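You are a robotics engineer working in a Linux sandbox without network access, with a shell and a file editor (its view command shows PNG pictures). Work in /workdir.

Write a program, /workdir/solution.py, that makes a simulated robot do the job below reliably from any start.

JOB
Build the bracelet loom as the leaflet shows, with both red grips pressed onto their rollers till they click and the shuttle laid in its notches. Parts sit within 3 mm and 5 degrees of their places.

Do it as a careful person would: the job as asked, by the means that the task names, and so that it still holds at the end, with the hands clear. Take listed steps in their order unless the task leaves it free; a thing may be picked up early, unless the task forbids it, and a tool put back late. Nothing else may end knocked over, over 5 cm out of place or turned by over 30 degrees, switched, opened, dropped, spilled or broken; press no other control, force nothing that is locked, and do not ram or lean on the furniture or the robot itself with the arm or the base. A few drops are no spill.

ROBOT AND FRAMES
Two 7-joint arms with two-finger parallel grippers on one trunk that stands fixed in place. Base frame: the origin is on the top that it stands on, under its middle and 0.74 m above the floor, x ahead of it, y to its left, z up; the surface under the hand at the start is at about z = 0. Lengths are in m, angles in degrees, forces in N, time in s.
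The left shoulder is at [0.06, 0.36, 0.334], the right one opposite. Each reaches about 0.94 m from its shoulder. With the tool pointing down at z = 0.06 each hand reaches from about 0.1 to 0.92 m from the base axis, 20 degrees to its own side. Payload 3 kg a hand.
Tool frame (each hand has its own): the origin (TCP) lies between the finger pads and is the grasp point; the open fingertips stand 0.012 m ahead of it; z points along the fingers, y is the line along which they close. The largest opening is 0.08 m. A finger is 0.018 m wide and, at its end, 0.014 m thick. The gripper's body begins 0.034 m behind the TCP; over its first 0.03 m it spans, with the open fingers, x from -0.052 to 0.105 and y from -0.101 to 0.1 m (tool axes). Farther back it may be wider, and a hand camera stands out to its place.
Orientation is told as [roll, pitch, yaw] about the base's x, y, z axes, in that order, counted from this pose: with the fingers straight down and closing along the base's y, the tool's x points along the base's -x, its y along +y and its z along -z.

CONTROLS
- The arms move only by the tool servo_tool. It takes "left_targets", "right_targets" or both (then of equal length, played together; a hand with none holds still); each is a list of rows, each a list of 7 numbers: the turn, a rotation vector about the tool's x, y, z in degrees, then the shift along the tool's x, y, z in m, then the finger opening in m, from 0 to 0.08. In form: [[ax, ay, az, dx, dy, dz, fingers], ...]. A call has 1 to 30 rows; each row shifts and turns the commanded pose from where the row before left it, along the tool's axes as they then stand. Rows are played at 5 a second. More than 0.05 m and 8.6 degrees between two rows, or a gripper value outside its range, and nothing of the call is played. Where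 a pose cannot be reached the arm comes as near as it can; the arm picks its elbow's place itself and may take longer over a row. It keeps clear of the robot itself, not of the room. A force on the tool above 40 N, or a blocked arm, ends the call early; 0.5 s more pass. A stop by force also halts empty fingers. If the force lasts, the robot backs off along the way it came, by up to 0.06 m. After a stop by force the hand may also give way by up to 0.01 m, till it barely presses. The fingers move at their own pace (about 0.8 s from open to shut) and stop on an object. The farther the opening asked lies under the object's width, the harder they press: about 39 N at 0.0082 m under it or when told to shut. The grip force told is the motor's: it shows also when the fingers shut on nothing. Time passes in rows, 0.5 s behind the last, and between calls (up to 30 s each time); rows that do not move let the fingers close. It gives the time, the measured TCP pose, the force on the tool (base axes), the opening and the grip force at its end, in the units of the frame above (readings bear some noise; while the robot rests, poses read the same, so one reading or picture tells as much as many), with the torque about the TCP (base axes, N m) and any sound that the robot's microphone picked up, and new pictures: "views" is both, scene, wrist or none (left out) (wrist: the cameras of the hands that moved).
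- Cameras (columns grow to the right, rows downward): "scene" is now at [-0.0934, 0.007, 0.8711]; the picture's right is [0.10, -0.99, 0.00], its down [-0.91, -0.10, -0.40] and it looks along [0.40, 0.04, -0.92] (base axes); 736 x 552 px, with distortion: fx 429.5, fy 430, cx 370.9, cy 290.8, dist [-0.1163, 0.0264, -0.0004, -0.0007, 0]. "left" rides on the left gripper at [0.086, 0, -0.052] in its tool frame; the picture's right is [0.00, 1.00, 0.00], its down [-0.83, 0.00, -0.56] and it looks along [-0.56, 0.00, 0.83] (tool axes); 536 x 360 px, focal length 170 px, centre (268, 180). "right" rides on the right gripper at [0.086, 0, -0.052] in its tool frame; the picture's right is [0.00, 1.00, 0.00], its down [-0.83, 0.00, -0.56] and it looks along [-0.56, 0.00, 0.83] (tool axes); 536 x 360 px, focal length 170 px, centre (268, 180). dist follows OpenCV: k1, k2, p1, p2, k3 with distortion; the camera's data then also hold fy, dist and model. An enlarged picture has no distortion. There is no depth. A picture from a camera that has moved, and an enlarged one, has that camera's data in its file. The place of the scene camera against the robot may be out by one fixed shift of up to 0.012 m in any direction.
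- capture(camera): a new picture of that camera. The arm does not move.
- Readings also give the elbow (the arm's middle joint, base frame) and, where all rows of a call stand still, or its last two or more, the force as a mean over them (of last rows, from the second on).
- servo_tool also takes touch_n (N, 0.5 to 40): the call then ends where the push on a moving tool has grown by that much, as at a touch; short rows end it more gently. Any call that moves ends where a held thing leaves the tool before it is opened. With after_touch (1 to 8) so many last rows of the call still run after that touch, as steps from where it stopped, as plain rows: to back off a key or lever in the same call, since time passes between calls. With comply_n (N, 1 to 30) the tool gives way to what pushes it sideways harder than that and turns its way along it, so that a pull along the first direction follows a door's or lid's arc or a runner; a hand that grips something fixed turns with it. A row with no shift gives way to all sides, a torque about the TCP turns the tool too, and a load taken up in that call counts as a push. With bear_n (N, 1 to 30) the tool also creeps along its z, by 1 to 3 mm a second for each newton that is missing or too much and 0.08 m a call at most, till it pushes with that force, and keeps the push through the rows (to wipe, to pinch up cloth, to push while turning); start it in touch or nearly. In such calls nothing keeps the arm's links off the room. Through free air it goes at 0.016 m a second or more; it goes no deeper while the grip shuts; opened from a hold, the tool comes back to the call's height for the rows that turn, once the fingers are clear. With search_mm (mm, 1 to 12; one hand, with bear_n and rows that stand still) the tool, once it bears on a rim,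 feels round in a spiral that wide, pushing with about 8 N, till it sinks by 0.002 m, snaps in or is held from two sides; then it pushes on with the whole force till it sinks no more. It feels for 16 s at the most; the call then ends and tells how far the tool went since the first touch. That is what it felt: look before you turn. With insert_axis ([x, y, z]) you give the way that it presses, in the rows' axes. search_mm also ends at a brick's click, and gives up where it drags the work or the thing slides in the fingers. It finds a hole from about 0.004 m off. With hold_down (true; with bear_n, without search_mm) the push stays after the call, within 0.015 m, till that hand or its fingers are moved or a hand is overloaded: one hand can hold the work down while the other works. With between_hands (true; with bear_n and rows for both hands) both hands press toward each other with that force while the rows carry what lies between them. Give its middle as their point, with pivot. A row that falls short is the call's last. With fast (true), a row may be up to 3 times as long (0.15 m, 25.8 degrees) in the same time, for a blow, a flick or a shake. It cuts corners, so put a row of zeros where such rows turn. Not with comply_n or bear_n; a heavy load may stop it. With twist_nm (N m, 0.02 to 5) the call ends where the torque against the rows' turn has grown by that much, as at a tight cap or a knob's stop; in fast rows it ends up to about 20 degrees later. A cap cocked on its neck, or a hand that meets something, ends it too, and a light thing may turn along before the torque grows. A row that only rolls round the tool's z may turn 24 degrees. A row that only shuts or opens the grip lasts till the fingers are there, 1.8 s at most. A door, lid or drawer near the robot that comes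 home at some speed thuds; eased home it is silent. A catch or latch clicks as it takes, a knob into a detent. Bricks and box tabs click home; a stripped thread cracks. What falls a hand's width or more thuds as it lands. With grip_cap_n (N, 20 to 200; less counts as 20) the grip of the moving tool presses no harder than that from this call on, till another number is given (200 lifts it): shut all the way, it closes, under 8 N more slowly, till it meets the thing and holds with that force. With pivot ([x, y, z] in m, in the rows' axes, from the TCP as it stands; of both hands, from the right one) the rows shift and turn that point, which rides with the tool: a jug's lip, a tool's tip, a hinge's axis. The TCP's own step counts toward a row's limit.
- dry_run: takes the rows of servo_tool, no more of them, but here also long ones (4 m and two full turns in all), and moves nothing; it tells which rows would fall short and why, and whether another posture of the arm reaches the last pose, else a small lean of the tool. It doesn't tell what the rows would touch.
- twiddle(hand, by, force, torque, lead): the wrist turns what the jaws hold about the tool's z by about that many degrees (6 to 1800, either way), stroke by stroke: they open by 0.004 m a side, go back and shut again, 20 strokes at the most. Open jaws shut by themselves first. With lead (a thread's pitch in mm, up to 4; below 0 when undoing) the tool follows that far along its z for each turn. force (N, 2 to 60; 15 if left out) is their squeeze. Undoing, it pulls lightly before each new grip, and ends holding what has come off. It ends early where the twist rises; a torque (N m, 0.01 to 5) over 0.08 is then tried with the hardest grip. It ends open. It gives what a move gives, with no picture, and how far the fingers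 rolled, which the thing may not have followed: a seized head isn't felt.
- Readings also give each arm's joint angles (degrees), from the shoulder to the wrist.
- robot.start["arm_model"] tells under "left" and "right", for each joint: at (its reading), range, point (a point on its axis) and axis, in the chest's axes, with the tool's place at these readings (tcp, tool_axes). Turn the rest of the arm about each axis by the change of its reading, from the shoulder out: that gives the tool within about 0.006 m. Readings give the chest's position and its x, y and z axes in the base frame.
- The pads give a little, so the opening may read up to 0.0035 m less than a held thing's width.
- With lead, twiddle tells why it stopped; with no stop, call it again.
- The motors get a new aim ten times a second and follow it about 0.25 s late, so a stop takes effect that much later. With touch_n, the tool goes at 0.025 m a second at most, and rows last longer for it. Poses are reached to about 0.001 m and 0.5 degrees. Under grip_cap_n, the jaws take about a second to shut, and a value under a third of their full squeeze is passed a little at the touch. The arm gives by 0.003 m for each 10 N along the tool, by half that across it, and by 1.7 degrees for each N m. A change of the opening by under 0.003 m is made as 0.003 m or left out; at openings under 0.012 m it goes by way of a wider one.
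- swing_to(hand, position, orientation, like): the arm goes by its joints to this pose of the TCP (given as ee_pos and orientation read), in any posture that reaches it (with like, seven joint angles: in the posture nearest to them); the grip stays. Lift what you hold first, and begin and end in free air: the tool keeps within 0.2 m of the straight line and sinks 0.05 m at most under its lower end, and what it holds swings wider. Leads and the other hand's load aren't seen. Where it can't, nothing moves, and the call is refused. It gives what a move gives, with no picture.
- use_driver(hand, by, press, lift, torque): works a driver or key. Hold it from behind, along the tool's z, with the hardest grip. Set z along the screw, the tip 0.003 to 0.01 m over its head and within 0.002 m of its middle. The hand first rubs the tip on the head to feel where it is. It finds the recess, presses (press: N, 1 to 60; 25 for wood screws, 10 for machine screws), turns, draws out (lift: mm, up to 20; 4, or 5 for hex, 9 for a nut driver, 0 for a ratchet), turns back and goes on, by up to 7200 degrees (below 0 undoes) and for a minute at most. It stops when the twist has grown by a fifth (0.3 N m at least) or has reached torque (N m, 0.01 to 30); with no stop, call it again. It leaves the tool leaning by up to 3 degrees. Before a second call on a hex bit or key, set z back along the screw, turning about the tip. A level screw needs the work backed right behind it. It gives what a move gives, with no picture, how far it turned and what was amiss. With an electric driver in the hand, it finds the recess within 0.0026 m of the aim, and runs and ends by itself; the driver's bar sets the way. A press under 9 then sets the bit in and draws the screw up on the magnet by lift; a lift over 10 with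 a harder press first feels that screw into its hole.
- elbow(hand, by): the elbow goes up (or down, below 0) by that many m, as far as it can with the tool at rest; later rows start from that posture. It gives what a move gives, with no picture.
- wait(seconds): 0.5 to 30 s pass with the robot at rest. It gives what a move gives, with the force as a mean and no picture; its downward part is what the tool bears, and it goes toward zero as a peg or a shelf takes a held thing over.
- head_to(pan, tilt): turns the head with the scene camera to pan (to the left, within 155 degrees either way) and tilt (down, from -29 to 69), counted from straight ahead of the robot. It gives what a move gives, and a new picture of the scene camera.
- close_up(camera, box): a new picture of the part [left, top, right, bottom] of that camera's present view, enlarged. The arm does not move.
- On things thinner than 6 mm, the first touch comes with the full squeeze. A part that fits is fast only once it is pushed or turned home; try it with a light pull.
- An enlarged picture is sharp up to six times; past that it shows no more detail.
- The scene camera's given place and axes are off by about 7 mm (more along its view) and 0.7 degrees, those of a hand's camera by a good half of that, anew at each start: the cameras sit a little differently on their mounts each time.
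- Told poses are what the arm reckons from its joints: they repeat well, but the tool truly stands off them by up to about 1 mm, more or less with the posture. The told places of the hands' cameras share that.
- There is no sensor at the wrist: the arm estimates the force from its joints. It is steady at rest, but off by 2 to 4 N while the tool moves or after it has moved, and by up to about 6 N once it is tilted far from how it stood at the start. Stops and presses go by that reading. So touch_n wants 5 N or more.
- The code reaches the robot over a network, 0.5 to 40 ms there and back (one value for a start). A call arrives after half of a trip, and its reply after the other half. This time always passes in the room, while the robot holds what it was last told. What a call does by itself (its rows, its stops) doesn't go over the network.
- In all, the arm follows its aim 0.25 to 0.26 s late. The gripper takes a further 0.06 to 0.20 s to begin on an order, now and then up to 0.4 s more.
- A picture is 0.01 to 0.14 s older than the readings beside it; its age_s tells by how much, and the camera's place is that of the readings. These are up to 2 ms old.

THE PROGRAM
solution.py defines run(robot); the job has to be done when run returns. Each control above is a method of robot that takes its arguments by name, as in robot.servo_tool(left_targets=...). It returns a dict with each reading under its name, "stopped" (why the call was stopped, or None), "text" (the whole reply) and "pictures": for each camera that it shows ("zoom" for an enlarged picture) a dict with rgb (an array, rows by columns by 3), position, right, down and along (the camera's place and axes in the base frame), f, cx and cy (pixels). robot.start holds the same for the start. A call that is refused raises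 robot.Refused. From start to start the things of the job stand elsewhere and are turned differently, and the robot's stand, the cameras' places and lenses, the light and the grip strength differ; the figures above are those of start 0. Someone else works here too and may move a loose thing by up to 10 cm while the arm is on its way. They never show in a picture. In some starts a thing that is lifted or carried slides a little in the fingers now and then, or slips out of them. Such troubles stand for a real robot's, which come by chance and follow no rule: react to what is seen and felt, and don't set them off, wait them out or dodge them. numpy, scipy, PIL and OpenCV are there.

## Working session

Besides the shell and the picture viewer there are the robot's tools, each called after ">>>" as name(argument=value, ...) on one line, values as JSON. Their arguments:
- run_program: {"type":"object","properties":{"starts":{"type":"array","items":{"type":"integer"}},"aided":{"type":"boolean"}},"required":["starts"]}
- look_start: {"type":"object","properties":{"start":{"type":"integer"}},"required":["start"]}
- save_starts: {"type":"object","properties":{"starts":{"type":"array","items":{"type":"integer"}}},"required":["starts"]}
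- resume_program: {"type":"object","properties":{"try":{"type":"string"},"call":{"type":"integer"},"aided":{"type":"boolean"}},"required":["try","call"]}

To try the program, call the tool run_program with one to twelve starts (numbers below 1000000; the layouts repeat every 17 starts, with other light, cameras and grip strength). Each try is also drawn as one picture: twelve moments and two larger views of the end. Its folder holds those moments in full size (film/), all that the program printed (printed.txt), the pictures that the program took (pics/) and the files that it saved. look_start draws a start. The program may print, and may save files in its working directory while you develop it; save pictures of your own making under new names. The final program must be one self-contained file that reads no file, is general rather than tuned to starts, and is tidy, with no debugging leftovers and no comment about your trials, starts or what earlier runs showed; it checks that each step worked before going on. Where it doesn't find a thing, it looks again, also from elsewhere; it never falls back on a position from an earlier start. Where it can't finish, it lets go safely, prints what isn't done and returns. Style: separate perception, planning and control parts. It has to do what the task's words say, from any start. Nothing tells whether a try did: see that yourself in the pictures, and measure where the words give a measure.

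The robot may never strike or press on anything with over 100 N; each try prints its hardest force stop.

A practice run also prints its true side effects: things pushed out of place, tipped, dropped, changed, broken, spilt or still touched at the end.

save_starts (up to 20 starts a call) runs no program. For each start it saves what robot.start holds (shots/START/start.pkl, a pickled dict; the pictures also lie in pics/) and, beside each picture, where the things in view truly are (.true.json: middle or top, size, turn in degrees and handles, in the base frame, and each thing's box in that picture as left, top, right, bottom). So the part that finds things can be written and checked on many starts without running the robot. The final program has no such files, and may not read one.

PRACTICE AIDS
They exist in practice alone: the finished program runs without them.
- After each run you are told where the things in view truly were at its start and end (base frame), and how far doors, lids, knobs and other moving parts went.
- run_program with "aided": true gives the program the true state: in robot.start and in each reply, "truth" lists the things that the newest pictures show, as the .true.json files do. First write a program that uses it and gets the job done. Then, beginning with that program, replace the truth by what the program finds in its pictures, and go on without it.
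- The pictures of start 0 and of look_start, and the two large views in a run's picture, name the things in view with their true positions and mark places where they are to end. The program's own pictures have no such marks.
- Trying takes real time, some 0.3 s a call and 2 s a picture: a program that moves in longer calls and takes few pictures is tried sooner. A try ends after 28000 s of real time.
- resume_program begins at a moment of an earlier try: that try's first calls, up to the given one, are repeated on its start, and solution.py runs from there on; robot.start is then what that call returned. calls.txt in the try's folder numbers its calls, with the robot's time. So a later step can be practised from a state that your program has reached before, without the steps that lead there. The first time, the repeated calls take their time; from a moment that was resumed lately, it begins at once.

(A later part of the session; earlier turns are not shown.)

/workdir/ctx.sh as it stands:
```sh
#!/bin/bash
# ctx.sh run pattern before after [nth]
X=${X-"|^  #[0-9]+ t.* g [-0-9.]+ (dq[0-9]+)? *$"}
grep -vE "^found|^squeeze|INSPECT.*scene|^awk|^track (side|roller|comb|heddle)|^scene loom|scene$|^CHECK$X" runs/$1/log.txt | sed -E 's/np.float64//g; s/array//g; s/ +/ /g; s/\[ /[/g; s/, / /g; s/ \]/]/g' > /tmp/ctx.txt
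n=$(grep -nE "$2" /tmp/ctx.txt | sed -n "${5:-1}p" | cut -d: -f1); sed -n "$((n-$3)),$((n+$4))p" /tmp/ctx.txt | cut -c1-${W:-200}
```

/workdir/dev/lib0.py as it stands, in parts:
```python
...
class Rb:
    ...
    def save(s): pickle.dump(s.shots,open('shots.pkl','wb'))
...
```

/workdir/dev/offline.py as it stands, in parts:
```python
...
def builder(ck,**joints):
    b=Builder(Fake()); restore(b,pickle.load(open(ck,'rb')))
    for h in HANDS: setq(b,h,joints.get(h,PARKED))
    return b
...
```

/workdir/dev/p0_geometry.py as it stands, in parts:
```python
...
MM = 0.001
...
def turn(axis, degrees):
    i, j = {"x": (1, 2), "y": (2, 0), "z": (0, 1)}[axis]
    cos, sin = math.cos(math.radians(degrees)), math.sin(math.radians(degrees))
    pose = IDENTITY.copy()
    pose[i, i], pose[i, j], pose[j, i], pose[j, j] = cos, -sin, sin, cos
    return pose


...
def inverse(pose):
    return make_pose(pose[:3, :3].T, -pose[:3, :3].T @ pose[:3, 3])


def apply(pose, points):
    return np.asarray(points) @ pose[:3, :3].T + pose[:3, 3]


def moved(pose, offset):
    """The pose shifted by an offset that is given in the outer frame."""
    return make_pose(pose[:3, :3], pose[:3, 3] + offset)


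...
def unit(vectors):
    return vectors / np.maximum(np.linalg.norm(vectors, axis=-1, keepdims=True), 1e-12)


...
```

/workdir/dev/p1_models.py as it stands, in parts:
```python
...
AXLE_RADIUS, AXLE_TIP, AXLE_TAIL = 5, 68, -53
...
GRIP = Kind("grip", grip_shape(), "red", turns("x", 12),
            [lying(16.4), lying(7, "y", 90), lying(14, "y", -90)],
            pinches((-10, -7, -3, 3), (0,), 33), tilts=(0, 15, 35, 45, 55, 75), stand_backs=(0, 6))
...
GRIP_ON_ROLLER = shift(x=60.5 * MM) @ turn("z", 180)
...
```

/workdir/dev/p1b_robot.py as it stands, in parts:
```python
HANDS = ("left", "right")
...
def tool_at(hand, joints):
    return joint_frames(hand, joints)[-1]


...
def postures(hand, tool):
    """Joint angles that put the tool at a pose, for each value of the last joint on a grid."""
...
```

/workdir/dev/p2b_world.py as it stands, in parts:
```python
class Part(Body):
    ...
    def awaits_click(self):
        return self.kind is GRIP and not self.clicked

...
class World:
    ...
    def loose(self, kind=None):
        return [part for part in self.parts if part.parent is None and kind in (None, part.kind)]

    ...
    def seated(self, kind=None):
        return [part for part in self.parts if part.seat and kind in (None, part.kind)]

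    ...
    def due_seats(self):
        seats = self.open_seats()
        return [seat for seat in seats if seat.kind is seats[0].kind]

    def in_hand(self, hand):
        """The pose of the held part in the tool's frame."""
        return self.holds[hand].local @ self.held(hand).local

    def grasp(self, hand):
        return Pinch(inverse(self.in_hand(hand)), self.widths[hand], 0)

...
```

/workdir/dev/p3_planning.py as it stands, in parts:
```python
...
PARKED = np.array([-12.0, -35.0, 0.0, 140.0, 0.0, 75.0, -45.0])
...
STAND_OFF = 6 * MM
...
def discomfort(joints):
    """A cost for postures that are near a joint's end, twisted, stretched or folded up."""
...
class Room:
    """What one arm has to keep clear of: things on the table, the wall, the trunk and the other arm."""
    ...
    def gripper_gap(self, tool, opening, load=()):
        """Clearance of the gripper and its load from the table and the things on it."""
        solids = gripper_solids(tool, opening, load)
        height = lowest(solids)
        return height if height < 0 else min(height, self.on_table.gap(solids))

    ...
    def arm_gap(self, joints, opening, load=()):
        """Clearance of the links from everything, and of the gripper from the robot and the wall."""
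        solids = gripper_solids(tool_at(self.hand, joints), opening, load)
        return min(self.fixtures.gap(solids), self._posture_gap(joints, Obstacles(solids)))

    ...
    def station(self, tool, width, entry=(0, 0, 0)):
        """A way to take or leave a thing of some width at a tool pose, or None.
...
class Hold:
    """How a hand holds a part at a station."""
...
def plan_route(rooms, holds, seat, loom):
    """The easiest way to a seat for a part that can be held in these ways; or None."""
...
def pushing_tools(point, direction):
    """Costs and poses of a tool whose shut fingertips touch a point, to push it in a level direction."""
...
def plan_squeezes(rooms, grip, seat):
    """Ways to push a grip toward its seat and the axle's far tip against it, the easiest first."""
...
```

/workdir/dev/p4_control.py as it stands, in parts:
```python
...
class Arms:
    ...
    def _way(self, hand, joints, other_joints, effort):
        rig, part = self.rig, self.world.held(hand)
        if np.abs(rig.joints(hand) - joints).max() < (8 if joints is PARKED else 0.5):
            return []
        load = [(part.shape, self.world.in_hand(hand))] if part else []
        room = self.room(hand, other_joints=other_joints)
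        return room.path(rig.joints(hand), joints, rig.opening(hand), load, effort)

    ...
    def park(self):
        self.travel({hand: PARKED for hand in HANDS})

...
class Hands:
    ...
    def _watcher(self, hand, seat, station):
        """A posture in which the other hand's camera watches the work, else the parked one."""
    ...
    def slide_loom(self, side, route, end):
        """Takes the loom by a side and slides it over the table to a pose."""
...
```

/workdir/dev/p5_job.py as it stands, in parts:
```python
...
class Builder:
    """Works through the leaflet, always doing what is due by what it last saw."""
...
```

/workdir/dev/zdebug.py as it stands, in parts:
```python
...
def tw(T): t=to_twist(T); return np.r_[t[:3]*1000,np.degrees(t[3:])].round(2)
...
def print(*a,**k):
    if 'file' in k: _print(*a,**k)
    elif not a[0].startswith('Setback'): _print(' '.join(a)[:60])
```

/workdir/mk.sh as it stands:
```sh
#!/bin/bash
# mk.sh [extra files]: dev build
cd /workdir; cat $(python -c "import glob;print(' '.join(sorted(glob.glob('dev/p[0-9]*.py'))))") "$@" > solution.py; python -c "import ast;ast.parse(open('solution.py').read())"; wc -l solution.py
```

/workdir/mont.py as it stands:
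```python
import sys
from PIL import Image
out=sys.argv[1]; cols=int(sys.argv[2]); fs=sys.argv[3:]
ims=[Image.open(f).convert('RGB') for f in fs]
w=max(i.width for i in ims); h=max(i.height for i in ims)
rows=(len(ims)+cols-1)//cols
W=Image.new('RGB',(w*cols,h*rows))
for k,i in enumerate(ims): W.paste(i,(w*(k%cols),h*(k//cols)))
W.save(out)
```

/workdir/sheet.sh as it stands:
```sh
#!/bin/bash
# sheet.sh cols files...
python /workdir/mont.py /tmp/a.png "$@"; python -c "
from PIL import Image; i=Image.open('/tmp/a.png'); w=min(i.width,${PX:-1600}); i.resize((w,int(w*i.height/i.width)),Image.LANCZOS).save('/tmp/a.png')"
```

```bash
cd /workdir; grep -nE "^sites|^===== |^SETBACK|^deliver|CHECKPOINT" runs/028_start12/log.txt | sed -E 's/np.float64//g; s/array//g; s/ +/ /g' | cut -c1-170 | head -90; cat dev/offline.py
```

```text
93:sites [((46.3), ([ 41.9 , -2.95, 0. , 0. , 0. , -23. ])), ((127.3), ([0., 0., 0., 0., 0., 0.]))]
94:CHECKPOINT 73 cpu 111
99:===== clear grip left True
117:deliver grip left (8.6, 'lean', 55, 'stage')
133:CHECKPOINT 100 cpu 126
139:===== front side left 0.4 lean 0
156:deliver side left (0.3, 'lean', 0, '')
195:CHECKPOINT 142 cpu 133
196:===== back side left 0.4 lean 0
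212:deliver side left (0.4, 'lean', 0, '')
217:SETBACK test drop
240:CHECKPOINT 177 cpu 144
241:===== back side left 0.4 lean 0
258:deliver side left (0.2, 'lean', 1, '')
295:CHECKPOINT 217 cpu 148
296:===== clear grip right True
313:deliver grip right (7.7, 'lean', 35, 'stage')
318:SETBACK test drop
344:CHECKPOINT 256 cpu 163
345:===== slide
364:CHECKPOINT 272 cpu 164
365:===== right roller right 0.4 lean 0
382:deliver roller right (0.1, 'lean', 0, '')
419:CHECKPOINT 312 cpu 171
420:===== left roller right 10.2 lean 0
436:deliver roller right (9.0, 'lean', 0, 'stage')
441:SETBACK test drop
466:CHECKPOINT 349 cpu 182
467:===== drag roller right 0.0 [-37. 93. 0.]
516:CHECKPOINT 390 cpu 200
517:===== drag roller right 0.1 [-10. 100. 0.]
545:CHECKPOINT 413 cpu 209
546:===== drag roller right 0.1 [-42. -91. 0.]
575:CHECKPOINT 437 cpu 220
576:===== left roller left 11.6 lean 15
594:deliver roller left (8.3, 'lean', 15, 'stage')
610:CHECKPOINT 464 cpu 224
611:===== left roller left 4.4 lean 15
627:deliver roller left (2.3, 'lean', 15, '')
665:CHECKPOINT 504 cpu 229
666:===== right grip left 0.6 lean 0
683:deliver grip left (0.3, 'lean', 0, '')
723:CHECKPOINT 546 cpu 234
724:===== squeeze right grip 1.9
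766:CHECKPOINT 575 cpu 236
767:===== left grip left 2.8 lean 0
785:deliver grip left (2.4, 'lean', 0, '')
789:SETBACK the arms have no clear way
794:CHECKPOINT 596 cpu 246
797:deliver grip left (5.4, 'lean', 0, '')
798:SETBACK the arms have no clear way
803:CHECKPOINT 600 cpu 256
806:deliver grip left (7.2, 'lean', 0, 'stage')
821:CHECKPOINT 612 cpu 258
822:===== left grip left 4.2 lean 0
838:deliver grip left (4.0, 'lean', 0, '')
840:SETBACK the arms have no clear way
845:CHECKPOINT 629 cpu 269
848:deliver grip left (7.0, 'lean', 0, '')
849:SETBACK the arms have no clear way
854:CHECKPOINT 633 cpu 279
857:deliver grip left (10.0, 'lean', 0, '')
858:SETBACK the arms have no clear way
863:CHECKPOINT 637 cpu 290
866:deliver grip left (12.5, 'lean', 0, 'stage')
881:CHECKPOINT 649 cpu 292
882:===== left grip left 9.5 lean 15
898:deliver grip left (8.2, 'lean', 15, '')
938:CHECKPOINT 690 cpu 303
939:SETBACK the hands cannot get at the left grip
944:CHECKPOINT 693 cpu 305
945:SETBACK the hands cannot get at the left grip
950:CHECKPOINT 696 cpu 306
951:SETBACK the hands cannot get at the left grip
956:CHECKPOINT 699 cpu 308
957:SETBACK the hands cannot get at the left grip
962:CHECKPOINT 702 cpu 310
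963:SETBACK the hands cannot get at the left grip
968:CHECKPOINT 705 cpu 311
969:SETBACK the hands cannot get at the left grip
974:CHECKPOINT 708 cpu 313
975:SETBACK the hands cannot get at the left grip
980:CHECKPOINT 711 cpu 315
981:SETBACK the hands cannot get at the left grip
exec(open('/workdir/dev/common.py').read())
def log(*a): print(*a)
def show(*a): pass
_N=[0,0]
_s=open('/workdir/dev/zdebug.py').read(); exec(_s[_s.index('def restore'):_s.index('#END')] if '#END' in _s else _s[_s.index('def restore'):])
class Fake:
    def __init__(s): s.start=pickle.load(open('/workdir/shots/0/start.pkl','rb'))
def builder(ck,**joints):
    b=Builder(Fake()); restore(b,pickle.load(open(ck,'rb')))
    for h in HANDS: setq(b,h,joints.get(h,PARKED))
    return b
def setq(b,h,q):
    T=joint_frames(h,q)[-1]; r=b.rig.reading
    r[h+'_joint angles']=list(q); r[h+'_ee_pos']=T[:3,3]; r[h+'_orientation']=Rotation.from_matrix((T@FINGERS_DOWN)[:3,:3]).as_euler('xyz',degrees=True)
```

```bash
cd /workdir; ls runs/028_start12 | grep -v "^o[0-9]" | tr '\n' ' '; ls runs/028_start12/film; cat dev/p1b_robot.py | head -110
```

```text
calls.txt ck100.pkl ck142.pkl ck177.pkl ck217.pkl ck256.pkl ck272.pkl ck312.pkl ck349.pkl ck390.pkl ck413.pkl ck437.pkl ck464.pkl ck504.pkl ck546.pkl ck575.pkl ck596.pkl ck600.pkl ck612.pkl ck629.pkl ck633.pkl ck637.pkl ck649.pkl ck690.pkl ck693.pkl ck696.pkl ck699.pkl ck702.pkl ck705.pkl ck708.pkl ck711.pkl ck73.pkl film film.png log.txt pics printed.txt solution.py views.pkl worlds.pkl 00_0s.png
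01_55s.png
02_159s.png
03_240s.png
04_438s.png
05_584s.png
06_754s.png
07_902s.png
08_1044s.png
09_1053s.png
10_1061s.png
11_1069s.png


HANDS = ("left", "right")
OTHER = {"left": "right", "right": "left"}
FINGERS_DOWN = turn("y", 180)
WIDEST = 0.08
SHOULDERS = {"left": np.array([0.06, 0.36, 0.334]), "right": np.array([0.06, -0.36, 0.334])}
JOINT_SIGNS = {"left": np.array([-1, 1, -1, 1, -1, 1, -1]), "right": np.ones(7)}
JOINT_LOW = np.array([-164, -99, -164, 6, -164, -10, -209])
JOINT_HIGH = np.array([164, 99, 164, 174, 164, 179, 119])
UPPER_ARM = np.array([0.0825, 0, 0.316])
FOREARM = np.array([-0.0825, 0, 0.384])
WRIST = np.array([-0.088, 0, 0.207])
LINKS = [shift(*link) for link in ((), (), (), UPPER_ARM, FOREARM, (), WRIST)]
HAND_CAMERA = shift(0.086, 0, -0.052) @ turn("y", -34.3) @ turn("z", 90)

FINGER = Shape([(piece, "any") for piece in (
    box((-9, 9), (0, 14), (-8, 12)),
    np.vstack([box((-9, 9), (7, 15), (-8,)), box((-10.5, 10.5), (13, 26), (-24,))]),
    box((-10.5, 10.5), (12, 26), (-38, -24)))])
PALM = Shape([(piece, "any") for piece in (
    np.vstack([box((-17, 17), (-96, 96), (-36,)), box((-22, 22), (-103, 103), (-44, -85)),
               box((-32, 32), (-30, 30), (-55, -100))]),
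    box((-52, -28), (-18, 18), (-82, -46)))])
CAMERA_BODY = Shape([(apply(HAND_CAMERA, box((-15, 15), (-11, 12), (-25, 0))), "any"),
                     (plate([(30, -100), (30, -88), (90, -62), (90, -76)], 12), "any")])
TRUNK = Shape([(box((-100, 20), (-55, 55), (0, 70)), "any"),
               (box((-120, 65), (-30, 30), (70, 125)), "any"),
               (box((-100, 10), (-25, 25), (125, 900)), "any")])
WALL = Shape([(box((700, 900), (-900, 900), (0, 1000)), "any")])
# Balls that fill the arm's links: the joint that carries one, its place there and its radius.
ARM_BALLS = (
    (-1, (-0.04, 0, -0.28), 0.12), (-1, (0, 0, -0.2), 0.08), (-1, (0, 0, -0.14), 0.07),
    (-1, (0, 0, -0.07), 0.08), (1, (0, 0.065, 0), 0.07), (1, (0, -0.065, 0), 0.07),
    (1, (0, 0, 0.08), 0.08), (1, (0, 0, 0.16), 0.065), (2, (0.02, 0, 0.24), 0.07),
    (3, (0, 0.05, 0), 0.065), (3, (0, -0.05, 0), 0.065), (3, (-0.07, 0, 0.08), 0.065),
    (4, (0, 0, -0.22), 0.06), (4, (0, 0, -0.14), 0.065), (4, (0, 0, -0.07), 0.065),
    (4, (0, 0.06, 0), 0.06), (4, (0, -0.06, 0), 0.06), (5, (0, 0, 0), 0.055),
    (5, (-0.088, 0, -0.04), 0.055), (5, (-0.088, 0, 0.02), 0.05), (5, (-0.088, 0, 0.07), 0.05),
    (6, (0, 0.065, -0.115), 0.035), (6, (0, -0.065, -0.115), 0.035))
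BALL_JOINTS, BALL_PLACES, BALL_RADII = map(np.array, zip(*ARM_BALLS))
STAND_BALLS, ELBOW_BALLS, WRIST_BALLS = slice(0, 8), slice(8, None), slice(15, None)


def joint_frames(hand, joints):
    """The frame behind each joint; the last one is the tool's."""
    frames, pose = [], shift(*SHOULDERS[hand])
    for link, axis, angle in zip(LINKS, "zyzyzyz", JOINT_SIGNS[hand] * joints):
        pose = pose @ link @ turn(axis, angle)
        frames.append(pose)
    return frames


def tool_at(hand, joints):
    return joint_frames(hand, joints)[-1]


def arm_balls(hand, joints):
    carriers = np.array(joint_frames(hand, joints) + [shift(*SHOULDERS[hand])])[BALL_JOINTS]
    return dot(carriers[:, :3, :3], BALL_PLACES[:, None]) + carriers[:, :3, 3]


def finger_solids(tool, opening):
    return [(FINGER, side @ shift(y=opening / 2)) for side in (tool, tool * (-1, -1, 1, 1))]


def postures(hand, tool):
    """Joint angles that put the tool at a pose, for each value of the last joint on a grid."""
    signs = JOINT_SIGNS[hand]
    q7 = np.radians(np.tile(np.arange(JOINT_LOW[6], JOINT_HIGH[6], 2.0), 2)) * signs[6]
    wrist_axes = tool[:3, :3] @ about(2, -q7)
    shoulder = (SHOULDERS[hand] - tool[:3, 3]) @ wrist_axes + WRIST
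    upper, fore = np.linalg.norm(UPPER_ARM), np.linalg.norm(FOREARM)
    bend = (dot(shoulder, shoulder) - upper ** 2 - fore ** 2) / (2 * upper * fore)
    q4 = np.arccos(bend.clip(-1, 1)) + np.arcsin(UPPER_ARM[0] / upper) - np.arcsin(FOREARM[0] / fore)
    from_forearm = -about(1, -q4) @ UPPER_ARM - FOREARM
    sin5 = -shoulder[:, 1] / from_forearm[:, 0]
    q5 = np.arcsin(sin5.clip(-1, 1))
    q5[len(q5) // 2:] = np.pi - q5[len(q5) // 2:]
    q6 = (np.arctan2(from_forearm[:, 0] * np.cos(q5), from_forearm[:, 2])
          - np.arctan2(shoulder[:, 0], shoulder[:, 2]))
    axes = wrist_axes @ about(1, -q6) @ about(2, -q5) @ about(1, -q4)
    found = []
    for side in (1, -1):
        q1 = np.arctan2(side * axes[:, 1, 2], side * axes[:, 0, 2])
        q2 = side * np.arccos(axes[:, 2, 2].clip(-1, 1))
        q3 = np.arctan2(side * axes[:, 2, 1], -side * axes[:, 2, 0])
        joints = np.degrees(np.stack([q1, q2, q3, q4, q5, q6, q7], axis=1)) * signs
        joints = (joints - JOINT_LOW) % 360 + JOINT_LOW
        found.append(joints[(abs(bend) < 1) & (abs(sin5) < 1) & (joints < JOINT_HIGH).all(axis=1)])
    return np.vstack(found)


@dataclass
class RobotState:
    """Joint angles, tool pose and finger opening of each hand."""
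    joints: dict
    tools: dict
    openings: dict
```

```bash
cd /workdir; cat > /tmp/t20.py <<'E'
exec(open('/workdir/dev/offline.py').read())
for n in (256,272,546,575,596,690):
    b=builder(f'runs/028_start12/ck{n}.pkl'); w=b.world
    print(n,'base',tw(w.base.local),'end',tw(b.site.end))
for p in w.loose(): print(p.kind.name,tw(p.local))
for r in w.rests: print('rest',tw(r.local))
g=[p for p in w.seated() if p.awaits_click()][0]
print(g.pose()[:3,3], tw(inverse(g.seat.pose)@g.local))
seat=w.base.local@g.seat.pose
for name,rooms,pose in (('all',b.arms.rooms(),g.pose()),('seat',b.arms.rooms(),seat),('noloose',b.arms.rooms(*w.loose()),g.pose()),('norests',b.arms.rooms(*w.loose(),*w.rests),g.pose())):
    l=list(itertools.islice(plan_squeezes(rooms,pose,seat),5)); print(name,[round(p.cost,1) for p in l])
E
python /tmp/t20.py; PX=1100 ./sheet.sh 1 runs/028_start12/film/11*.png
```

```text
256 base [ 200.9  -113.34    0.      0.      0.      1.31] end [ 242.94 -115.34    0.      0.      0.    -21.6 ]
272 base [ 242.63 -115.8     0.      0.      0.    -20.68] end [ 242.94 -115.34    0.      0.      0.    -21.6 ]
546 base [ 241.34 -115.12    0.      0.      0.    -20.46] end [ 242.94 -115.34    0.      0.      0.    -21.6 ]
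575 base [ 240.91 -115.05    0.      0.      0.    -20.57] end [ 242.94 -115.34    0.      0.      0.    -21.6 ]
596 base [ 240.88 -114.98    0.      0.      0.    -20.55] end [ 242.94 -115.34    0.      0.      0.    -21.6 ]
690 base [ 240.68 -114.96    0.      0.      0.    -20.57] end [ 242.94 -115.34    0.      0.      0.    -21.6 ]
shuttle [249.76 266.9    8.6    0.     0.   165.01]
comb [ 294.97 -419.67    6.      0.      0.    109.02]
heddle [ 346.81 -401.86    6.      0.      0.    108.96]
comb [ 248.38 -439.36   43.83  -98.16 -140.18   -9.51]
rest [376.95 152.16  18.     0.     0.   -86.57]
rest [442.05 156.16  18.     0.     0.   -86.58]
rest [ 294.97 -419.67    6.      0.      0.    109.02]
rest [ 346.81 -401.86    6.      0.      0.    108.96]
rest [348.12  40.27  18.     0.     0.   -51.53]
[ 0.121 -0.135  0.057] [-0.38  0.    0.    0.    0.    0.  ]
all []
seat []
noloose []
norests []
```

View /tmp/a.png

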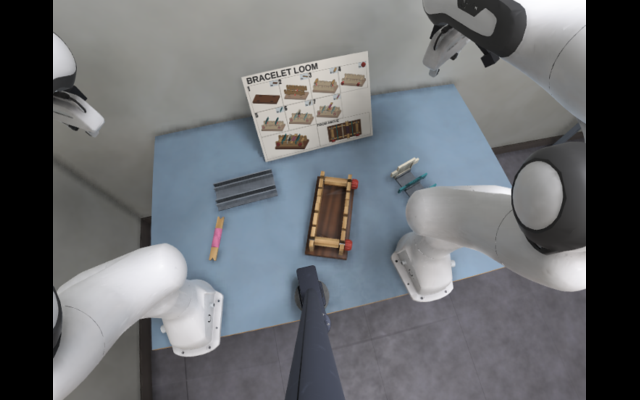

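```bash
cd /workdir; cat > /tmp/t20.py <<'E'
exec(open('/workdir/dev/offline.py').read())
import time
b=builder(f'runs/028_start12/ck690.pkl'); w=b.world
g=[p for p in w.seated() if p.awaits_click()][0]
seat=w.base.local@g.seat.pose
print(len(w.snags)); w.snags=[]
l=list(itertools.islice(plan_squeezes(b.arms.rooms(),g.pose(),seat),5)); print([round(p.cost,1) for p in l])
b=builder(f'runs/028_start12/ck596.pkl'); w=b.world; w.snags=[]
h='left'; b.rig.reading['left_finger_gap']=.0324
seat=w.due_seats()[0]
r=plan_route(b.arms.rooms(),[Hold(h,w.grasp(h),None,0)],seat,w.base.local); st=r.place
print(r.cost, st.joints, st.hover_joints, tw(st.tool))
wa=b.hands._watcher(h,seat,st); print(wa)
load=[(GRIP.shape,w.in_hand(h))]
room=b.arms.room(h); print('gaps',room.gripper_gap(tool_at(h,st.hover_joints),.0324,load),room.arm_gap(st.hover_joints,.0324,load))
for e in (1,2,3):
    t=time.time(); print(e,'worker',b.arms._way(h,st.hover_joints,PARKED,e), 'watcher', b.arms._way('right',wa,PARKED,e), b.arms._way('right',wa,st.hover_joints,e),time.time()-t)
E
python /tmp/t20.py
```

```text
5
[]
2.3639624931502308 [  19.982   45.14    58.147  130.718  -64.158   42.133 -165.   ] [  15.292   42.827   69.227  128.133  -55.993   50.201 -169.   ] [ 119.79 -137.48   57.17 -102.43  147.83    0.17]
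[  25.159   56.56   129.663  163.934  -45.9    102.486 -183.   ]
gaps 0.03 0.018568357313926864
1 worker None watcher None None 0.014514923095703125
2 worker [array([  20.369,   -8.27 ,   51.293,  140.258,   -6.481,   57.332, -167.   ]), array([  15.292,   42.827,   69.227,  128.133,  -55.993,   50.201, -169.   ])] watcher None None 0.9839606285095215
3 worker [array([  20.369,   -8.27 ,   51.293,  140.258,   -6.481,   57.332, -167.   ]), array([  15.292,   42.827,   69.227,  128.133,  -55.993,   50.201, -169.   ])] watcher None None 5.311015605926514
```

```bash
cd /workdir; cat > /tmp/t21.py <<'E'
exec(open('/workdir/dev/offline.py').read())
b=builder(f'runs/028_start12/ck690.pkl'); w=b.world; w.snags=[]
g=[p for p in w.seated() if p.awaits_click()][0]
def why(loom):
    w.base.local=loom; rooms=b.arms.rooms(); grip=g.pose(); seat=loom@g.seat.pose
    ends = [apply(grip, (GRIP.shape.low[0] - MM, 0, 0)), apply(seat @ inverse(GRIP_ON_ROLLER), (AXLE_TAIL * MM, 0, 0))]
    along=unit(ends[1]-ends[0]); res=[]
    for hands in (HANDS, HANDS[::-1]):
        directions = dict(zip(hands, (along, -along))); opts={}
        for hand,end in zip(hands,ends):
            o=[]
            for k,(cost, tool) in enumerate(pushing_tools(end - STAND_OFF * directions[hand], directions[hand])):
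                c=cost + discomfort(postures(hand, tool)).min(initial=1e3)
                s=rooms[hand].station(tool,None) if c<100 else None
                if s: o.append((c,k,s))
            opts[hand]=sorted(o,key=lambda x:x[0]); print(hands,hand,len(o),[(round(c,1),k//20,k//4%5,k%4) for c,k,s in opts[hand][:12]])
        for (a,i,l),(c,j,r) in itertools.product(opts['left'],opts['right']):
            gp=min(Room("left", [], other, 0).arm_gap(joints, 0) for joints in (l.joints,l.hover_joints) for other in (r.joints,r.hover_joints))
            solo=min(Room("left", []).arm_gap(joints, 0) for joints in (l.joints,l.hover_joints))
            res.append((round(a+c,1),round(gp*1000),round(solo*1000),i,j))
    print([tuple(map(float,x)) for x in sorted(res)[:15]]); print(max(r[1] for r in res))
now=w.base.local
why(now); why(b.site.end)
E
python /tmp/t21.py | sed 's/np.float64//g'
```

```text
('left', 'right') left 3 [((1.2), 0, 3, 2), ((1.9), 1, 4, 2), ((2.2), 0, 4, 2)]
('left', 'right') right 44 [((0.7), 1, 1, 2), ((0.9), 2, 1, 2), ((0.9), 1, 1, 0), ((1.0), 2, 1, 0), ((1.1), 3, 2, 0), ((1.1), 3, 2, 2), ((1.4), 1, 2, 1), ((1.4), 3, 1, 2), ((1.4), 3, 1, 0), ((1.5), 3, 3, 0), ((1.5), 3, 3, 2), ((1.6), 2, 2, 1)]
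('right', 'left') right 0 []
('right', 'left') left 42 [((0.8), 1, 1, 0), ((1.0), 1, 1, 2), ((1.1), 2, 1, 0), ((1.2), 2, 1, 2), ((1.7), 0, 2, 1), ((1.7), 1, 0, 0), ((1.8), 1, 2, 1), ((1.8), 1, 1, 1), ((1.8), 1, 1, 3), ((1.9), 3, 1, 0), ((1.9), 3, 1, 2), ((2.0), 3, 2, 0)]
[(1.9, -102.0, 14.0, 14.0, 26.0), (2.0, -99.0, 14.0, 14.0, 24.0), (2.0, -92.0, 14.0, 14.0, 46.0), (2.1, -72.0, 14.0, 14.0, 44.0), (2.3, -105.0, 14.0, 14.0, 68.0), (2.3, -105.0, 14.0, 14.0, 70.0), (2.6, -110.0, 24.0, 38.0, 26.0), (2.6, -109.0, 14.0, 14.0, 29.0), (2.6, -64.0, 14.0, 14.0, 66.0), (2.6, -40.0, 14.0, 14.0, 64.0), (2.7, -106.0, 14.0, 14.0, 49.0), (2.7, -104.0, 14.0, 14.0, 72.0), (2.7, -104.0, 14.0, 14.0, 74.0), (2.7, -104.0, 24.0, 38.0, 24.0), (2.7, -88.0, 24.0, 38.0, 46.0)]
18
('left', 'right') left 4 [((1.2), 0, 3, 2), ((1.9), 1, 4, 2), ((2.2), 0, 4, 2), ((3.2), 0, 4, 0)]
('left', 'right') right 48 [((0.6), 2, 2, 0), ((0.6), 2, 2, 2), ((0.7), 1, 1, 2), ((0.9), 1, 1, 0), ((0.9), 2, 1, 2), ((1.0), 2, 1, 0), ((1.1), 3, 2, 0), ((1.1), 3, 2, 2), ((1.4), 1, 2, 1), ((1.4), 3, 1, 2), ((1.4), 3, 1, 0), ((1.5), 3, 3, 0)]
('right', 'left') right 0 []
('right', 'left') left 44 [((0.8), 1, 1, 0), ((0.9), 1, 1, 2), ((1.1), 2, 1, 0), ((1.2), 2, 1, 2), ((1.4), 2, 2, 2), ((1.4), 2, 2, 0), ((1.7), 1, 0, 0), ((1.7), 0, 2, 1), ((1.8), 1, 2, 1), ((1.8), 1, 1, 1), ((1.8), 1, 1, 3), ((1.9), 3, 1, 0)]
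[(1.7, -105.0, 15.0, 14.0, 48.0), (1.7, -105.0, 15.0, 14.0, 50.0), (1.9, -102.0, 15.0, 14.0, 26.0), (2.0, -99.0, 15.0, 14.0, 24.0), (2.0, -88.0, 15.0, 14.0, 46.0), (2.1, -72.0, 15.0, 14.0, 44.0), (2.3, -104.0, 15.0, 14.0, 68.0), (2.3, -104.0, 15.0, 14.0, 70.0), (2.4, -43.0, 25.0, 38.0, 48.0), (2.4, -43.0, 25.0, 38.0, 50.0), (2.6, -109.0, 15.0, 14.0, 29.0), (2.6, -91.0, 25.0, 38.0, 26.0), (2.6, -63.0, 15.0, 14.0, 66.0), (2.6, -40.0, 15.0, 14.0, 64.0), (2.7, -106.0, 15.0, 14.0, 49.0)]
27
```

```bash
cd /workdir; cat emb.py; python emb.py runs/028_start12/ck256.pkl; cat > /tmp/probe.py <<'E'

def run(robot):
    b=Builder(robot); b.site.end=moved(b.site.start,np.array([.07,-.02,0]))@turn('z',-35); b.slide_loom(); b.arms.park()
E
./mk.sh dev/zdebug.py dev/ck.py /tmp/probe.py
```

```text
import sys,base64,zlib
print("import base64 as _b64, zlib as _zl\nCK=_pk.loads(_zl.decompress(_b64.b64decode(%r)))\n"%base64.b64encode(zlib.compress(open(sys.argv[1],'rb').read())).decode(),file=open('/workdir/dev/ck.py','w'))
2900 solution.py
```

>>> resume_program(try="028_start12", call=256, aided=true)

```text
start 12: the program ran to its end; ended at 384 s after 14 calls; force stops 0; side effects: none; picture: runs/029_start12/film.png
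truly, at the start (base frame, m): loom base middle [0.201, -0.113, 0.011], turned -179.0 degrees; loom side middle [0.378, 0.152, 0.04], turned -87.0 degrees; warp roller middle [0.446, -0.524, 0.013], turned -76.0 degrees; warp comb middle [0.248, -0.436, 0.022], turned -71.0 degrees; loom side middle [0.442, 0.156, 0.04], turned -87.0 degrees; warp roller middle [0.293, -0.61, 0.013], turned -97.0 degrees; warp comb middle [0.296, -0.42, 0.022], turned -71.0 degrees; heddle middle [0.348, -0.402, 0.042], turned -71.0 degrees; shuttle middle [0.25, 0.267, 0.009], turned -16.0 degrees; roller grip middle [0.206, -0.251, 0.011], turned 71.0 degrees; roller grip middle [0.406, -0.156, 0.011], turned -34.0 degrees; leaflet middle [0.617, -0.134, 0.133], turned -86.0 degrees; parts rest middle [0.298, -0.419, 0.009], turned -71.0 degrees; parts rest middle [0.41, 0.154, 0.014], turned -87.0 degrees
truly, at the end (base frame, m): loom base middle [0.271, -0.133, 0.011], turned 147.0 degrees; loom side middle [0.295, -0.096, 0.044], turned -33.0 degrees; warp roller middle [0.446, -0.524, 0.013], turned -76.0 degrees; warp comb middle [0.248, -0.436, 0.022], turned -71.0 degrees; loom side middle [0.247, -0.171, 0.044], turned -33.0 degrees; warp roller middle [0.293, -0.61, 0.013], turned -97.0 degrees; warp comb middle [0.296, -0.42, 0.022], turned -71.0 degrees; heddle middle [0.348, -0.402, 0.042], turned -71.0 degrees; shuttle middle [0.25, 0.267, 0.009], turned -16.0 degrees; roller grip middle [0.48, 0.404, 0.016], turned 0.0 degrees; roller grip middle [0.444, -0.253, 0.011], turned -9.0 degrees; parts rest middle [0.298, -0.419, 0.009], turned -71.0 degrees
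```

```bash
cd /workdir; python -c "
from PIL import Image
im=Image.open('runs/029_start12/film.png'); print(im.size); w,h=im.size; im.crop((0,int(h*.55),w,h)).save('/tmp/a.png')"
```

```text
(1280, 1000)
```

View /tmp/a.png

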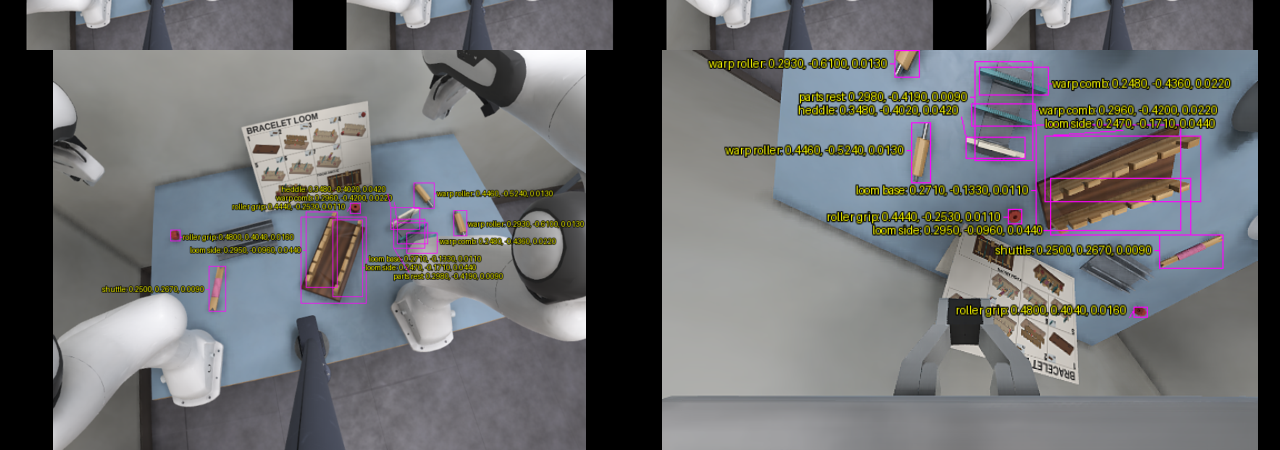

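```bash
cd /workdir; for a in "028_start4 1" "028_start4 3" "028_start9 1" "028_start10 1"; do set -- $a; echo "## $a"; X="" W=230 ./ctx.sh $1 "out of reach" 6 0 $2; done
```

```text
## 028_start4 1
 #445 t655.4 swing_to left 0 [0.2338 -0.2343 0.1314] [35.1 -29.8 98.2] F [0.3 2.1 0.7] M [0.11 -0.15 0.1] g 0.0321 dq0 
 #446 t658.8 swing_to right 0 [0.2414 -0.4424 0.2406] [0.1 -35.0 105.1] F [-0.5 -1.3 1.7] M [0.12 -0.37 -0.25] g 0.0796 dq3 
 #448 view 151 left
 #449 view 152 right
loom 0.71 base [-0.21 1.92 -0.15 0.04 -0.02 -0.36] play [0.96 1.28 -4.63 0.15 -0.04 0.18]
track grip (0.73 ([-1.23 0.04 -0.51 -0.  -0.16 0.01])) (0.79 ([-0.34 -0.12 0.22 0.02 -5.2  -0.02])) (0.79 ([-0.24 -0.1  0.21 0.01 -5.25 -0.01]))
 #450 t664.2 servo_tool left 3 {'touch_n': 10.5} [0.2024 -0.2499 0.072] [35.0 -29.8 97.8] F [1.0 1.5 1.1] M [0.08 -0.23 0.19] g 0.0321 {'left hand out of reach approached as far as the arm can': "row 3 (row 3: the arm would meet t
## 028_start4 3
 #460 t687.7 swing_to left 0 [0.2338 -0.2357 0.1308] [35.2 -29.8 98.0] F [0.2 1.0 1.3] M [0.29 -0.27 0.11] g 0.0321 dq0 
 #461 t691.0 swing_to right 0 [0.2407 -0.4427 0.2404] [-0.2 -34.8 104.9] F [-2.0 -1.0 0.2] M [0.03 -0.31 -0.1] g 0.0796 dq3 
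 #463 view 156 left
 #464 view 157 right
loom 0.7 base [-0.5 1.88 -0.31 0.05 -0.03 -0.36] play [0.75 1.54 -4.74 0.19 0.01 0.23]
track grip (0.72 ([-1.15 -0.07 -0.28 -0.  -0.15 0.])) (0.76 ([-0.17 -0.1  0.18 0.01 -5.24 -0.01])) (0.76 ([0.25 -0.11 -0.03 0.01 -5.46 -0.01]))
 #465 t696.4 servo_tool left 3 {'touch_n': 10.5} [0.2029 -0.2504 0.0729] [35.2 -29.8 97.6] F [1.8 1.0 -0.1] M [0.12 -0.09 0.19] g 0.0321 {'left hand out of reach approached as far as the arm can': "row 3 (row 3: the arm would meet
## 028_start9 1
 #396 t619.8 swing_to right 0 [0.419 -0.4362 0.4129] [0.1 -0.1 32.9] F [0.2 2.8 0.0] M [-0.43 0.08 -0.11] g 0.0 dq1 
scene seats 0.89 0.83 0.86 0.77 0.94
===== right grip left 11.9 lean 55
 #399 t625.0 servo_tool left 2 [0.4186 0.4363 0.4134] [0.0 0.0 -33.0] F [-1.2 0.3 0.2] M [-0.18 0.2 0.04] g 0.0549 
 #400 t627.9 swing_to left 0 [0.2583 -0.1237 0.1951] [-13.7 38.1 -17.9] F [0.9 0.6 0.5] M [-0.19 0.35 -0.07] g 0.0549 dq0 
 #401 swing_to REFUSED swing_to was refused: it found no way there; nothing moved
 #402 t630.3 servo_tool left 9 [0.1776 -0.293 0.1016] [-2.2 53.9 -4.5] F [-0.8 1.3 0.8] M [-0.04 0.25 -0.19] g 0.0549 {'left hand out of reach approached as far as the arm can': "row 9 (row 9: the arm would meet the robot's body; 
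## 028_start10 1
 #634 t891.4 swing_to right 0 [0.4186 -0.4359 0.4136] [-0.2 0.1 33.1] F [-0.6 0.7 -1.2] M [-0.15 -0.06 -0.03] g 0.0304 dq1 
scene seats 0.92 0.87 0.64 0.79 0.8 0.88 0.94 0.91 0.91
===== shuttle right 4.0 lean 0
 #637 t895.1 servo_tool right 2 [0.4186 -0.4359 0.4136] [-0.2 0.1 33.1] F [-0.1 0.7 -1.9] M [-0.17 -0.07 -0.05] g 0.0474 
 #638 t898.1 swing_to right 0 [0.3166 0.122 0.1934] [9.5 0.6 -142.7] F [-1.6 -0.2 -0.8] M [0.03 -0.16 0.04] g 0.0474 dq2 
 #639 swing_to REFUSED swing_to was refused: it found no way there; nothing moved
 #640 t900.5 servo_tool right 9 [0.2561 0.3 0.0979] [0.4 -0.3 -103.9] F [-1.1 1.3 0.6] M [-0.18 -0.1 0.1] g 0.0474 {'right hand out of reach approached as far as the arm can': "row 9 (row 9: the arm would meet the robot's body; sh
```

```bash
cd /workdir; grep -h "out of reach approached" runs/02[5-8]_start*/log.txt | sed -E 's/ F \[.*g [0-9.]+//; s/out of reach approached as far as the arm can//' | cut -c1-330; echo; grep -c "REFUSED" runs/02[5-8]_start*/log.txt | tr '\n' ' '; grep -h "dry_run" dev/*.py | head -5; ls dev
```

```text
runs/025_start0/log.txt:2 runs/025_start10/log.txt:3 runs/025_start12/log.txt:8 runs/025_start13/log.txt:0 runs/025_start14/log.txt:1 runs/025_start4/log.txt:0 runs/025_start6/log.txt:1 runs/025_start8/log.txt:0 runs/025_start9/log.txt:0 runs/026_start1/log.txt:1 runs/026_start11/log.txt:0 runs/026_start15/log.txt:0 runs/026_start16/log.txt:0 runs/026_start2/log.txt:0 runs/026_start3/log.txt:0 runs/026_start5/log.txt:0 runs/026_start7/log.txt:0 runs/027_start11/log.txt:0 runs/027_start15/log.txt:0 runs/027_start16/log.txt:0 runs/027_start2/log.txt:0 runs/028_start10/log.txt:1 runs/028_start11/log.txt:0 runs/028_start12/log.txt:0 runs/028_start15/log.txt:0 runs/028_start4/log.txt:1 runs/028_start9/log.txt:1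         r=robot.dry_run(right_targets=b.rows(A,B,0.08,1,180)+b.rows(B,C,0.08,1,180))
        try: r=robot.dry_run(**{h+'_targets':rig._rows(h,steps)})
        print('DRY',lt,yaw,tilt,robot.dry_run(right_targets=b.rows(A,B,0.033,1,180))['text'][:130])
        print('DRY',robot.dry_run(right_targets=b.rows(A,B,0.033,0.0101,180))['text'][:200])
ck.py
common.py
e1.py
e10.py
e11.py
e2.py
e3.py
e4.py
e5.py
e6.py
e7.py
e8.py
e9.py
lib0.py
offline.py
p0_geometry.py
p1_models.py
p1b_robot.py
p2_perception.py
p2b_world.py
p3_planning.py
p4_control.py
p5_job.py
replay.py
sub.py
t_awk.py
t_bias.py
t_bias2.py
t_bias3.py
t_cal.py
t_cal2.py
t_cal3.py
t_cases.py
t_col2.py
t_colour.py
t_dark.py
t_guard.py
t_hunt.py
t_id.py
t_leaf.py
t_map.py
t_plan.py
t_rect.py
t_scene.py
t_search.py
t_var.py
t_var2.py
t_walk.py
t_why.py
zdebug.py
zdrop.py
```

```bash
cd /workdir; grep  "hand out of reach" runs/02[0-8]_start*/log.txt | sed -E 's/ F \[.*g [0-9.]+//; s/out of reach, approached as far as the arm can//; s/runs.//; s/.log.txt//' | cut -c1-330; echo;  grep -h "REFUSED" runs/02[0-8]_start*/log.txt | sed -E 's/.*REFUSED//' | sort | uniq -c
```

```text
021_start0:  #271 t384.7 servo_tool right 8  [0.2566, 0.144, 0.127] [-4.2, -0.4, 87.4]   {'right hand ': 'row 6 (row 6: the arm would meet the other arm; short by 0.009 m and 0.0 degrees)', 'stops so far': '1, the hardest at 46 N'}
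021_start0:  #277 t390.2 servo_tool right 9  [0.28, 0.1428, 0.1232] [-8.0, -0.9, 88.9]   {'right hand ': 'row 5 (row 5: the arm would meet the other arm; short by 0.005 m and 0.0 degrees)', 'stops so far': '2, the hardest at 46 N'}
021_start0:  #280 t392.9 servo_tool right 2  [0.2802, 0.1415, 0.1262] [-7.6, -0.4, 88.7]   {'right hand ': 'row 1 (row 1: the arm would meet the other arm; short by 0.011 m and 0.0 degrees)', 'stops so far': '2, the hardest at 46 N'}
021_start9:  #83 t151.1 servo_tool right 4  [0.2459, 0.3116, 0.1135] [-0.1, 15.0, -87.5]   {'right hand ': "row 1 (row 1: the arm would meet the robot's body; short by 0.007 m and 0.0 degrees)"}
021_start9:  #94 t167.6 servo_tool right 4  [0.2452, 0.3114, 0.1143] [0.1, 15.2, -87.6]   {'right hand ': "row 1 (row 1: the arm would meet the robot's body; short by 0.008 m and 0.0 degrees)"}
021_start9:  #105 t184.3 servo_tool right 4  [0.2451, 0.311, 0.1138] [-0.2, 15.0, -87.6]   {'right hand ': "row 1 (row 1: the arm would meet the robot's body; short by 0.008 m and 0.0 degrees)"}
021_start9:  #116 t200.9 servo_tool right 4  [0.2454, 0.3112, 0.1146] [0.0, 15.1, -87.6]   {'right hand ': "row 1 (row 1: the arm would meet the robot's body; short by 0.008 m and 0.0 degrees)"}
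021_start9:  #127 t217.6 servo_tool right 4  [0.245, 0.312, 0.1142] [0.1, 15.2, -87.5]   {'right hand ': "row 1 (row 1: the arm would meet the robot's body; short by 0.008 m and 0.0 degrees)"}
025_start10:  #609 t986.6 servo_tool right 9  [0.255, 0.2995, 0.0984] [0.3, -0.3, -104.7]   {'right hand ': "row 9 (row 9: the arm would meet the robot's body; short by 0.015 m and 2.0 degrees)"}
025_start10:  #618 t1009.9 servo_tool right 8  [0.2559, 0.2997, 0.0984] [-0.4, 0.1, 77.4]   {'right hand ': "row 8 (row 8: the arm would meet the robot's body; short by 0.014 m and 0.0 degrees)"}
025_start6:  #370 t569.3 servo_tool left 5  [0.3022, 0.1868, 0.4283] [6.8, -11.9, -10.9]   {'left hand ': 'row 3 (row 3: the arm would meet the other arm; short by 0.009 m and 1.0 degrees)'}
028_start10:  #640 t900.5 servo_tool right 9  [0.2561, 0.3, 0.0979] [0.4, -0.3, -103.9]   {'right hand ': "row 9 (row 9: the arm would meet the robot's body; short by 0.014 m and 2.0 degrees)"}
028_start4:  #450 t664.2 servo_tool left 3 {'touch_n': 10.5} [0.2024, -0.2499, 0.072] [35.0, -29.8, 97.8]   {'left hand ': "row 3 (row 3: the arm would meet the robot's body; short by 0.014 m and 0.0 degrees)"}
028_start4:  #465 t696.4 servo_tool left 3 {'touch_n': 10.5} [0.2029, -0.2504, 0.0729] [35.2, -29.8, 97.6]   {'left hand ': "row 3 (row 3: the arm would meet the robot's body; short by 0.015 m and 0.0 degrees)"}
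028_start4:  #574 t860.6 servo_tool right 21  [0.4212, -0.3548, 0.356] [10.4, -3.0, 74.2]   {'right hand ': 'row 8 (row 8: the arm would meet the other arm; short by 0.014 m and 6.0 degrees)'}
028_start4:  #576 t862.3 servo_tool left 2 {'touch_n': 14} [0.3298, -0.3123, 0.115] [-0.1, -0.1, -95.2]   {'left hand ': 'row 1 (row 1: the arm would meet the other arm; short by 0.023 m and 0.0 degrees)'}
028_start9:  #402 t630.3 servo_tool left 9  [0.1776, -0.293, 0.1016] [-2.2, 53.9, -4.5]   {'left hand ': "row 9 (row 9: the arm would meet the robot's body; short by 0.016 m and 2.0 degrees)"}

     22  swing_to was refused: it found no way there; nothing moved
```

```bash
cd /workdir; sed -n 450,451p runs/028_start4/calls.txt | cut -c1-400; cat dev/replay.py; cat dev/t_guard.py | head -30; X="" W=220 ./ctx.sh 028_start4 "#574" 8 8
```

```text
450 664.2 s servo_tool
451 665.2 s wait
exec(open('/workdir/dev/offline.py').read())
def log(*a): pass
def load_worlds(run):
    out={}
    with open(run+'/worlds.pkl','rb') as f:
        while True:
            try: i,s,t=pickle.load(f)
            except EOFError: break
            out[i]=(s,t)
    return out
class Run:
    def __init__(s,name):
        s.name=name; s.path='/workdir/runs/'+name; s.V=load_views(s.path); s.W=load_worlds(s.path); s.lines=open(s.path+'/log.txt').read().split('\n')
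    def at(s,i):
        restore(B,s.W[i][0]); return B.world
    def view(s,i): return mkview(s.V[i])
    def events(s,prefix):
        """(line, ids of the views taken just before it)"""
        ids=[]; fresh=True
        for l in s.lines:
            w=l.split()
            if len(w)>2 and w[0][0]=="#" and w[1]!="view" and "INSPECT" in prefix: continue
            if len(w)>2 and w[1]=='view':
                ids=[int(w[2])] if fresh else ids+[int(w[2])]; fresh=False
            else:
                if l.startswith(prefix) and not fresh: yield l,ids
                fresh=True
B=Builder(Fake())
exec(open('/workdir/dev/common.py').read())
import re,collections
r=Room('right',[]); rows=collections.defaultdict(list)
for tag,h,steps,text,st in pickle.load(open('/workdir/runs/023_start2/probe.pkl','rb')):
    m=re.search(r'\(row (\d+): (.*?); short by ([\d.]+) m',text)
    if not m or m[1]=='1': rows[tag[:2]].append(f'z{tag[2]*100:.0f}t{tag[3]}:-'); continue
    k=int(m[1])-1; d=unit((steps[-1]-steps[0])[:3,3]); T=moved(steps[k],-d*float(m[3]))
    q=postures(h,T); q=q[np.argsort(discomfort(q))][:40:4]
    g=max((r.arm_gap(j,.08) for j in q),default=np.nan); lg=max((r.links_gap(j) for j in q),default=np.nan)
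    rows[tag[:2]].append(f'z{tag[2]*100:.0f}t{tag[3]}:{g*1000:.0f}'+('L' if lg==g else '')+('' if 'body' in m[2] else '*'+m[2][-8:]))
for k,v in rows.items(): print(k,' '.join(v))
from scipy.optimize import least_squares
D=[]
for tag,h,steps,text,st in pickle.load(open('/workdir/runs/023_start2/probe.pkl','rb')):
    m=re.search(r'\(row (\d+): (.*?); short by ([\d.]+) m',text)
    if m and m[1]!='1' and 'body' in m[2] and tag[0]!='trunk':
        T=moved(steps[int(m[1])-1],-unit((steps[-1]-steps[0])[:3,3])*float(m[3])); D.append((tag,T,SHOULDERS['left' if tag[0]=='other' else 'right']))
D.append(('run9',make_pose(Rotation.from_euler('xyz',[0,15,-87.5],degrees=True).as_matrix(),[.2459,.3116,.1135])@FINGERS_DOWN,SHOULDERS['left']))
def g(p): return np.array([min(s.distance(apply(inverse(P),(S+(p[0],0,p[1]))[None]))[0]-p[2] for s,P in gripper_solids(T,.08)) for _,T,S in D])*1000
f=least_squares(lambda p: np.where(g(p)>0,3,.5)*g(p),[-.02,-.25,.12],loss='soft_l1',f_scale=3); print(f.x,g(f.x).round())
print([ (t[0],*t[1:]) for t,_,_ in D])
 #567 t852.2 servo_tool left 2 [0.3299 -0.3117 0.0444] [-0.1 -0.1 -95.3] F [0.2 -0.5 0.3] M [0.16 -0.09 0.23] g 0.0051 
 #568 t853.2 servo_tool left 2 [0.3299 -0.3117 0.0444] [-0.1 -0.1 -95.3] F [0.3 -0.7 0.4] M [0.17 -0.06 0.23] g 0.0051 
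 #569 t854.5 servo_tool left 1 {'touch_n': 14} [0.3301 -0.3117 0.065] [-0.1 -0.1 -95.2] F [-0.1 0.5 -2.0] M [0.09 -0.1 -0.05] g 0.0051 
 #570 t856.0 servo_tool left 5 [0.3296 -0.3122 0.1148] [-0.1 -0.1 -95.3] F [0.4 0.8 -1.0] M [0.28 -0.06 -0.04] g 0.0051 
 #571 view 187 left
deliver comb left (0.3 'lean' 0 '')
 #572 t858.3 servo_tool right 2 [0.4187 -0.4362 0.4135] [-0.1 0.0 33.0] F [-0.3 -0.7 -0.8] M [0.06 -0.05 -0.05] g 0.0801 
 #573 swing_to REFUSED swing_to was refused: it found no way there; nothing moved
 #574 t860.6 servo_tool right 21 [0.4212 -0.3548 0.356] [10.4 -3.0 74.2] F [0.3 -0.8 0.8] M [0.09 -0.2 -0.03] g 0.0801 {'right hand out of reach approached as far as the arm can': 'row 8 (row 8: the arm would meet the ot
SETBACK the right hand was stopped: out of reach
 #576 t862.3 servo_tool left 2 {'touch_n': 14} [0.3298 -0.3123 0.115] [-0.1 -0.1 -95.2] F [0.3 0.7 -1.6] M [0.27 -0.07 -0.03] g 0.0051 {'left hand out of reach approached as far as the arm can': 'row 1 (row 1: the arm wo
 #577 t864.3 swing_to left 0 [0.3682 -0.1172 0.2149] [3.3 2.8 -84.7] F [0.4 1.0 -1.0] M [0.14 -0.06 -0.01] g 0.0051 dq0 
 #578 t866.6 swing_to left 0 [0.4182 0.4364 0.4139] [0.0 -0.1 -33.1] F [0.0 -0.2 -0.7] M [0.35 -0.15 0.02] g 0.0051 dq1 
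 #579 t868.1 swing_to right 0 [0.4191 -0.4361 0.4135] [-0.1 0.0 33.0] F [-0.8 -0.1 -1.2] M [0.04 0.02 -0.19] g 0.0801 dq1 
scene seats 0.92 0.83 0.78 0.7 0.93 0.87
 #582 view 190 left
deliver comb left (0.2 'lean' 0 '')
```

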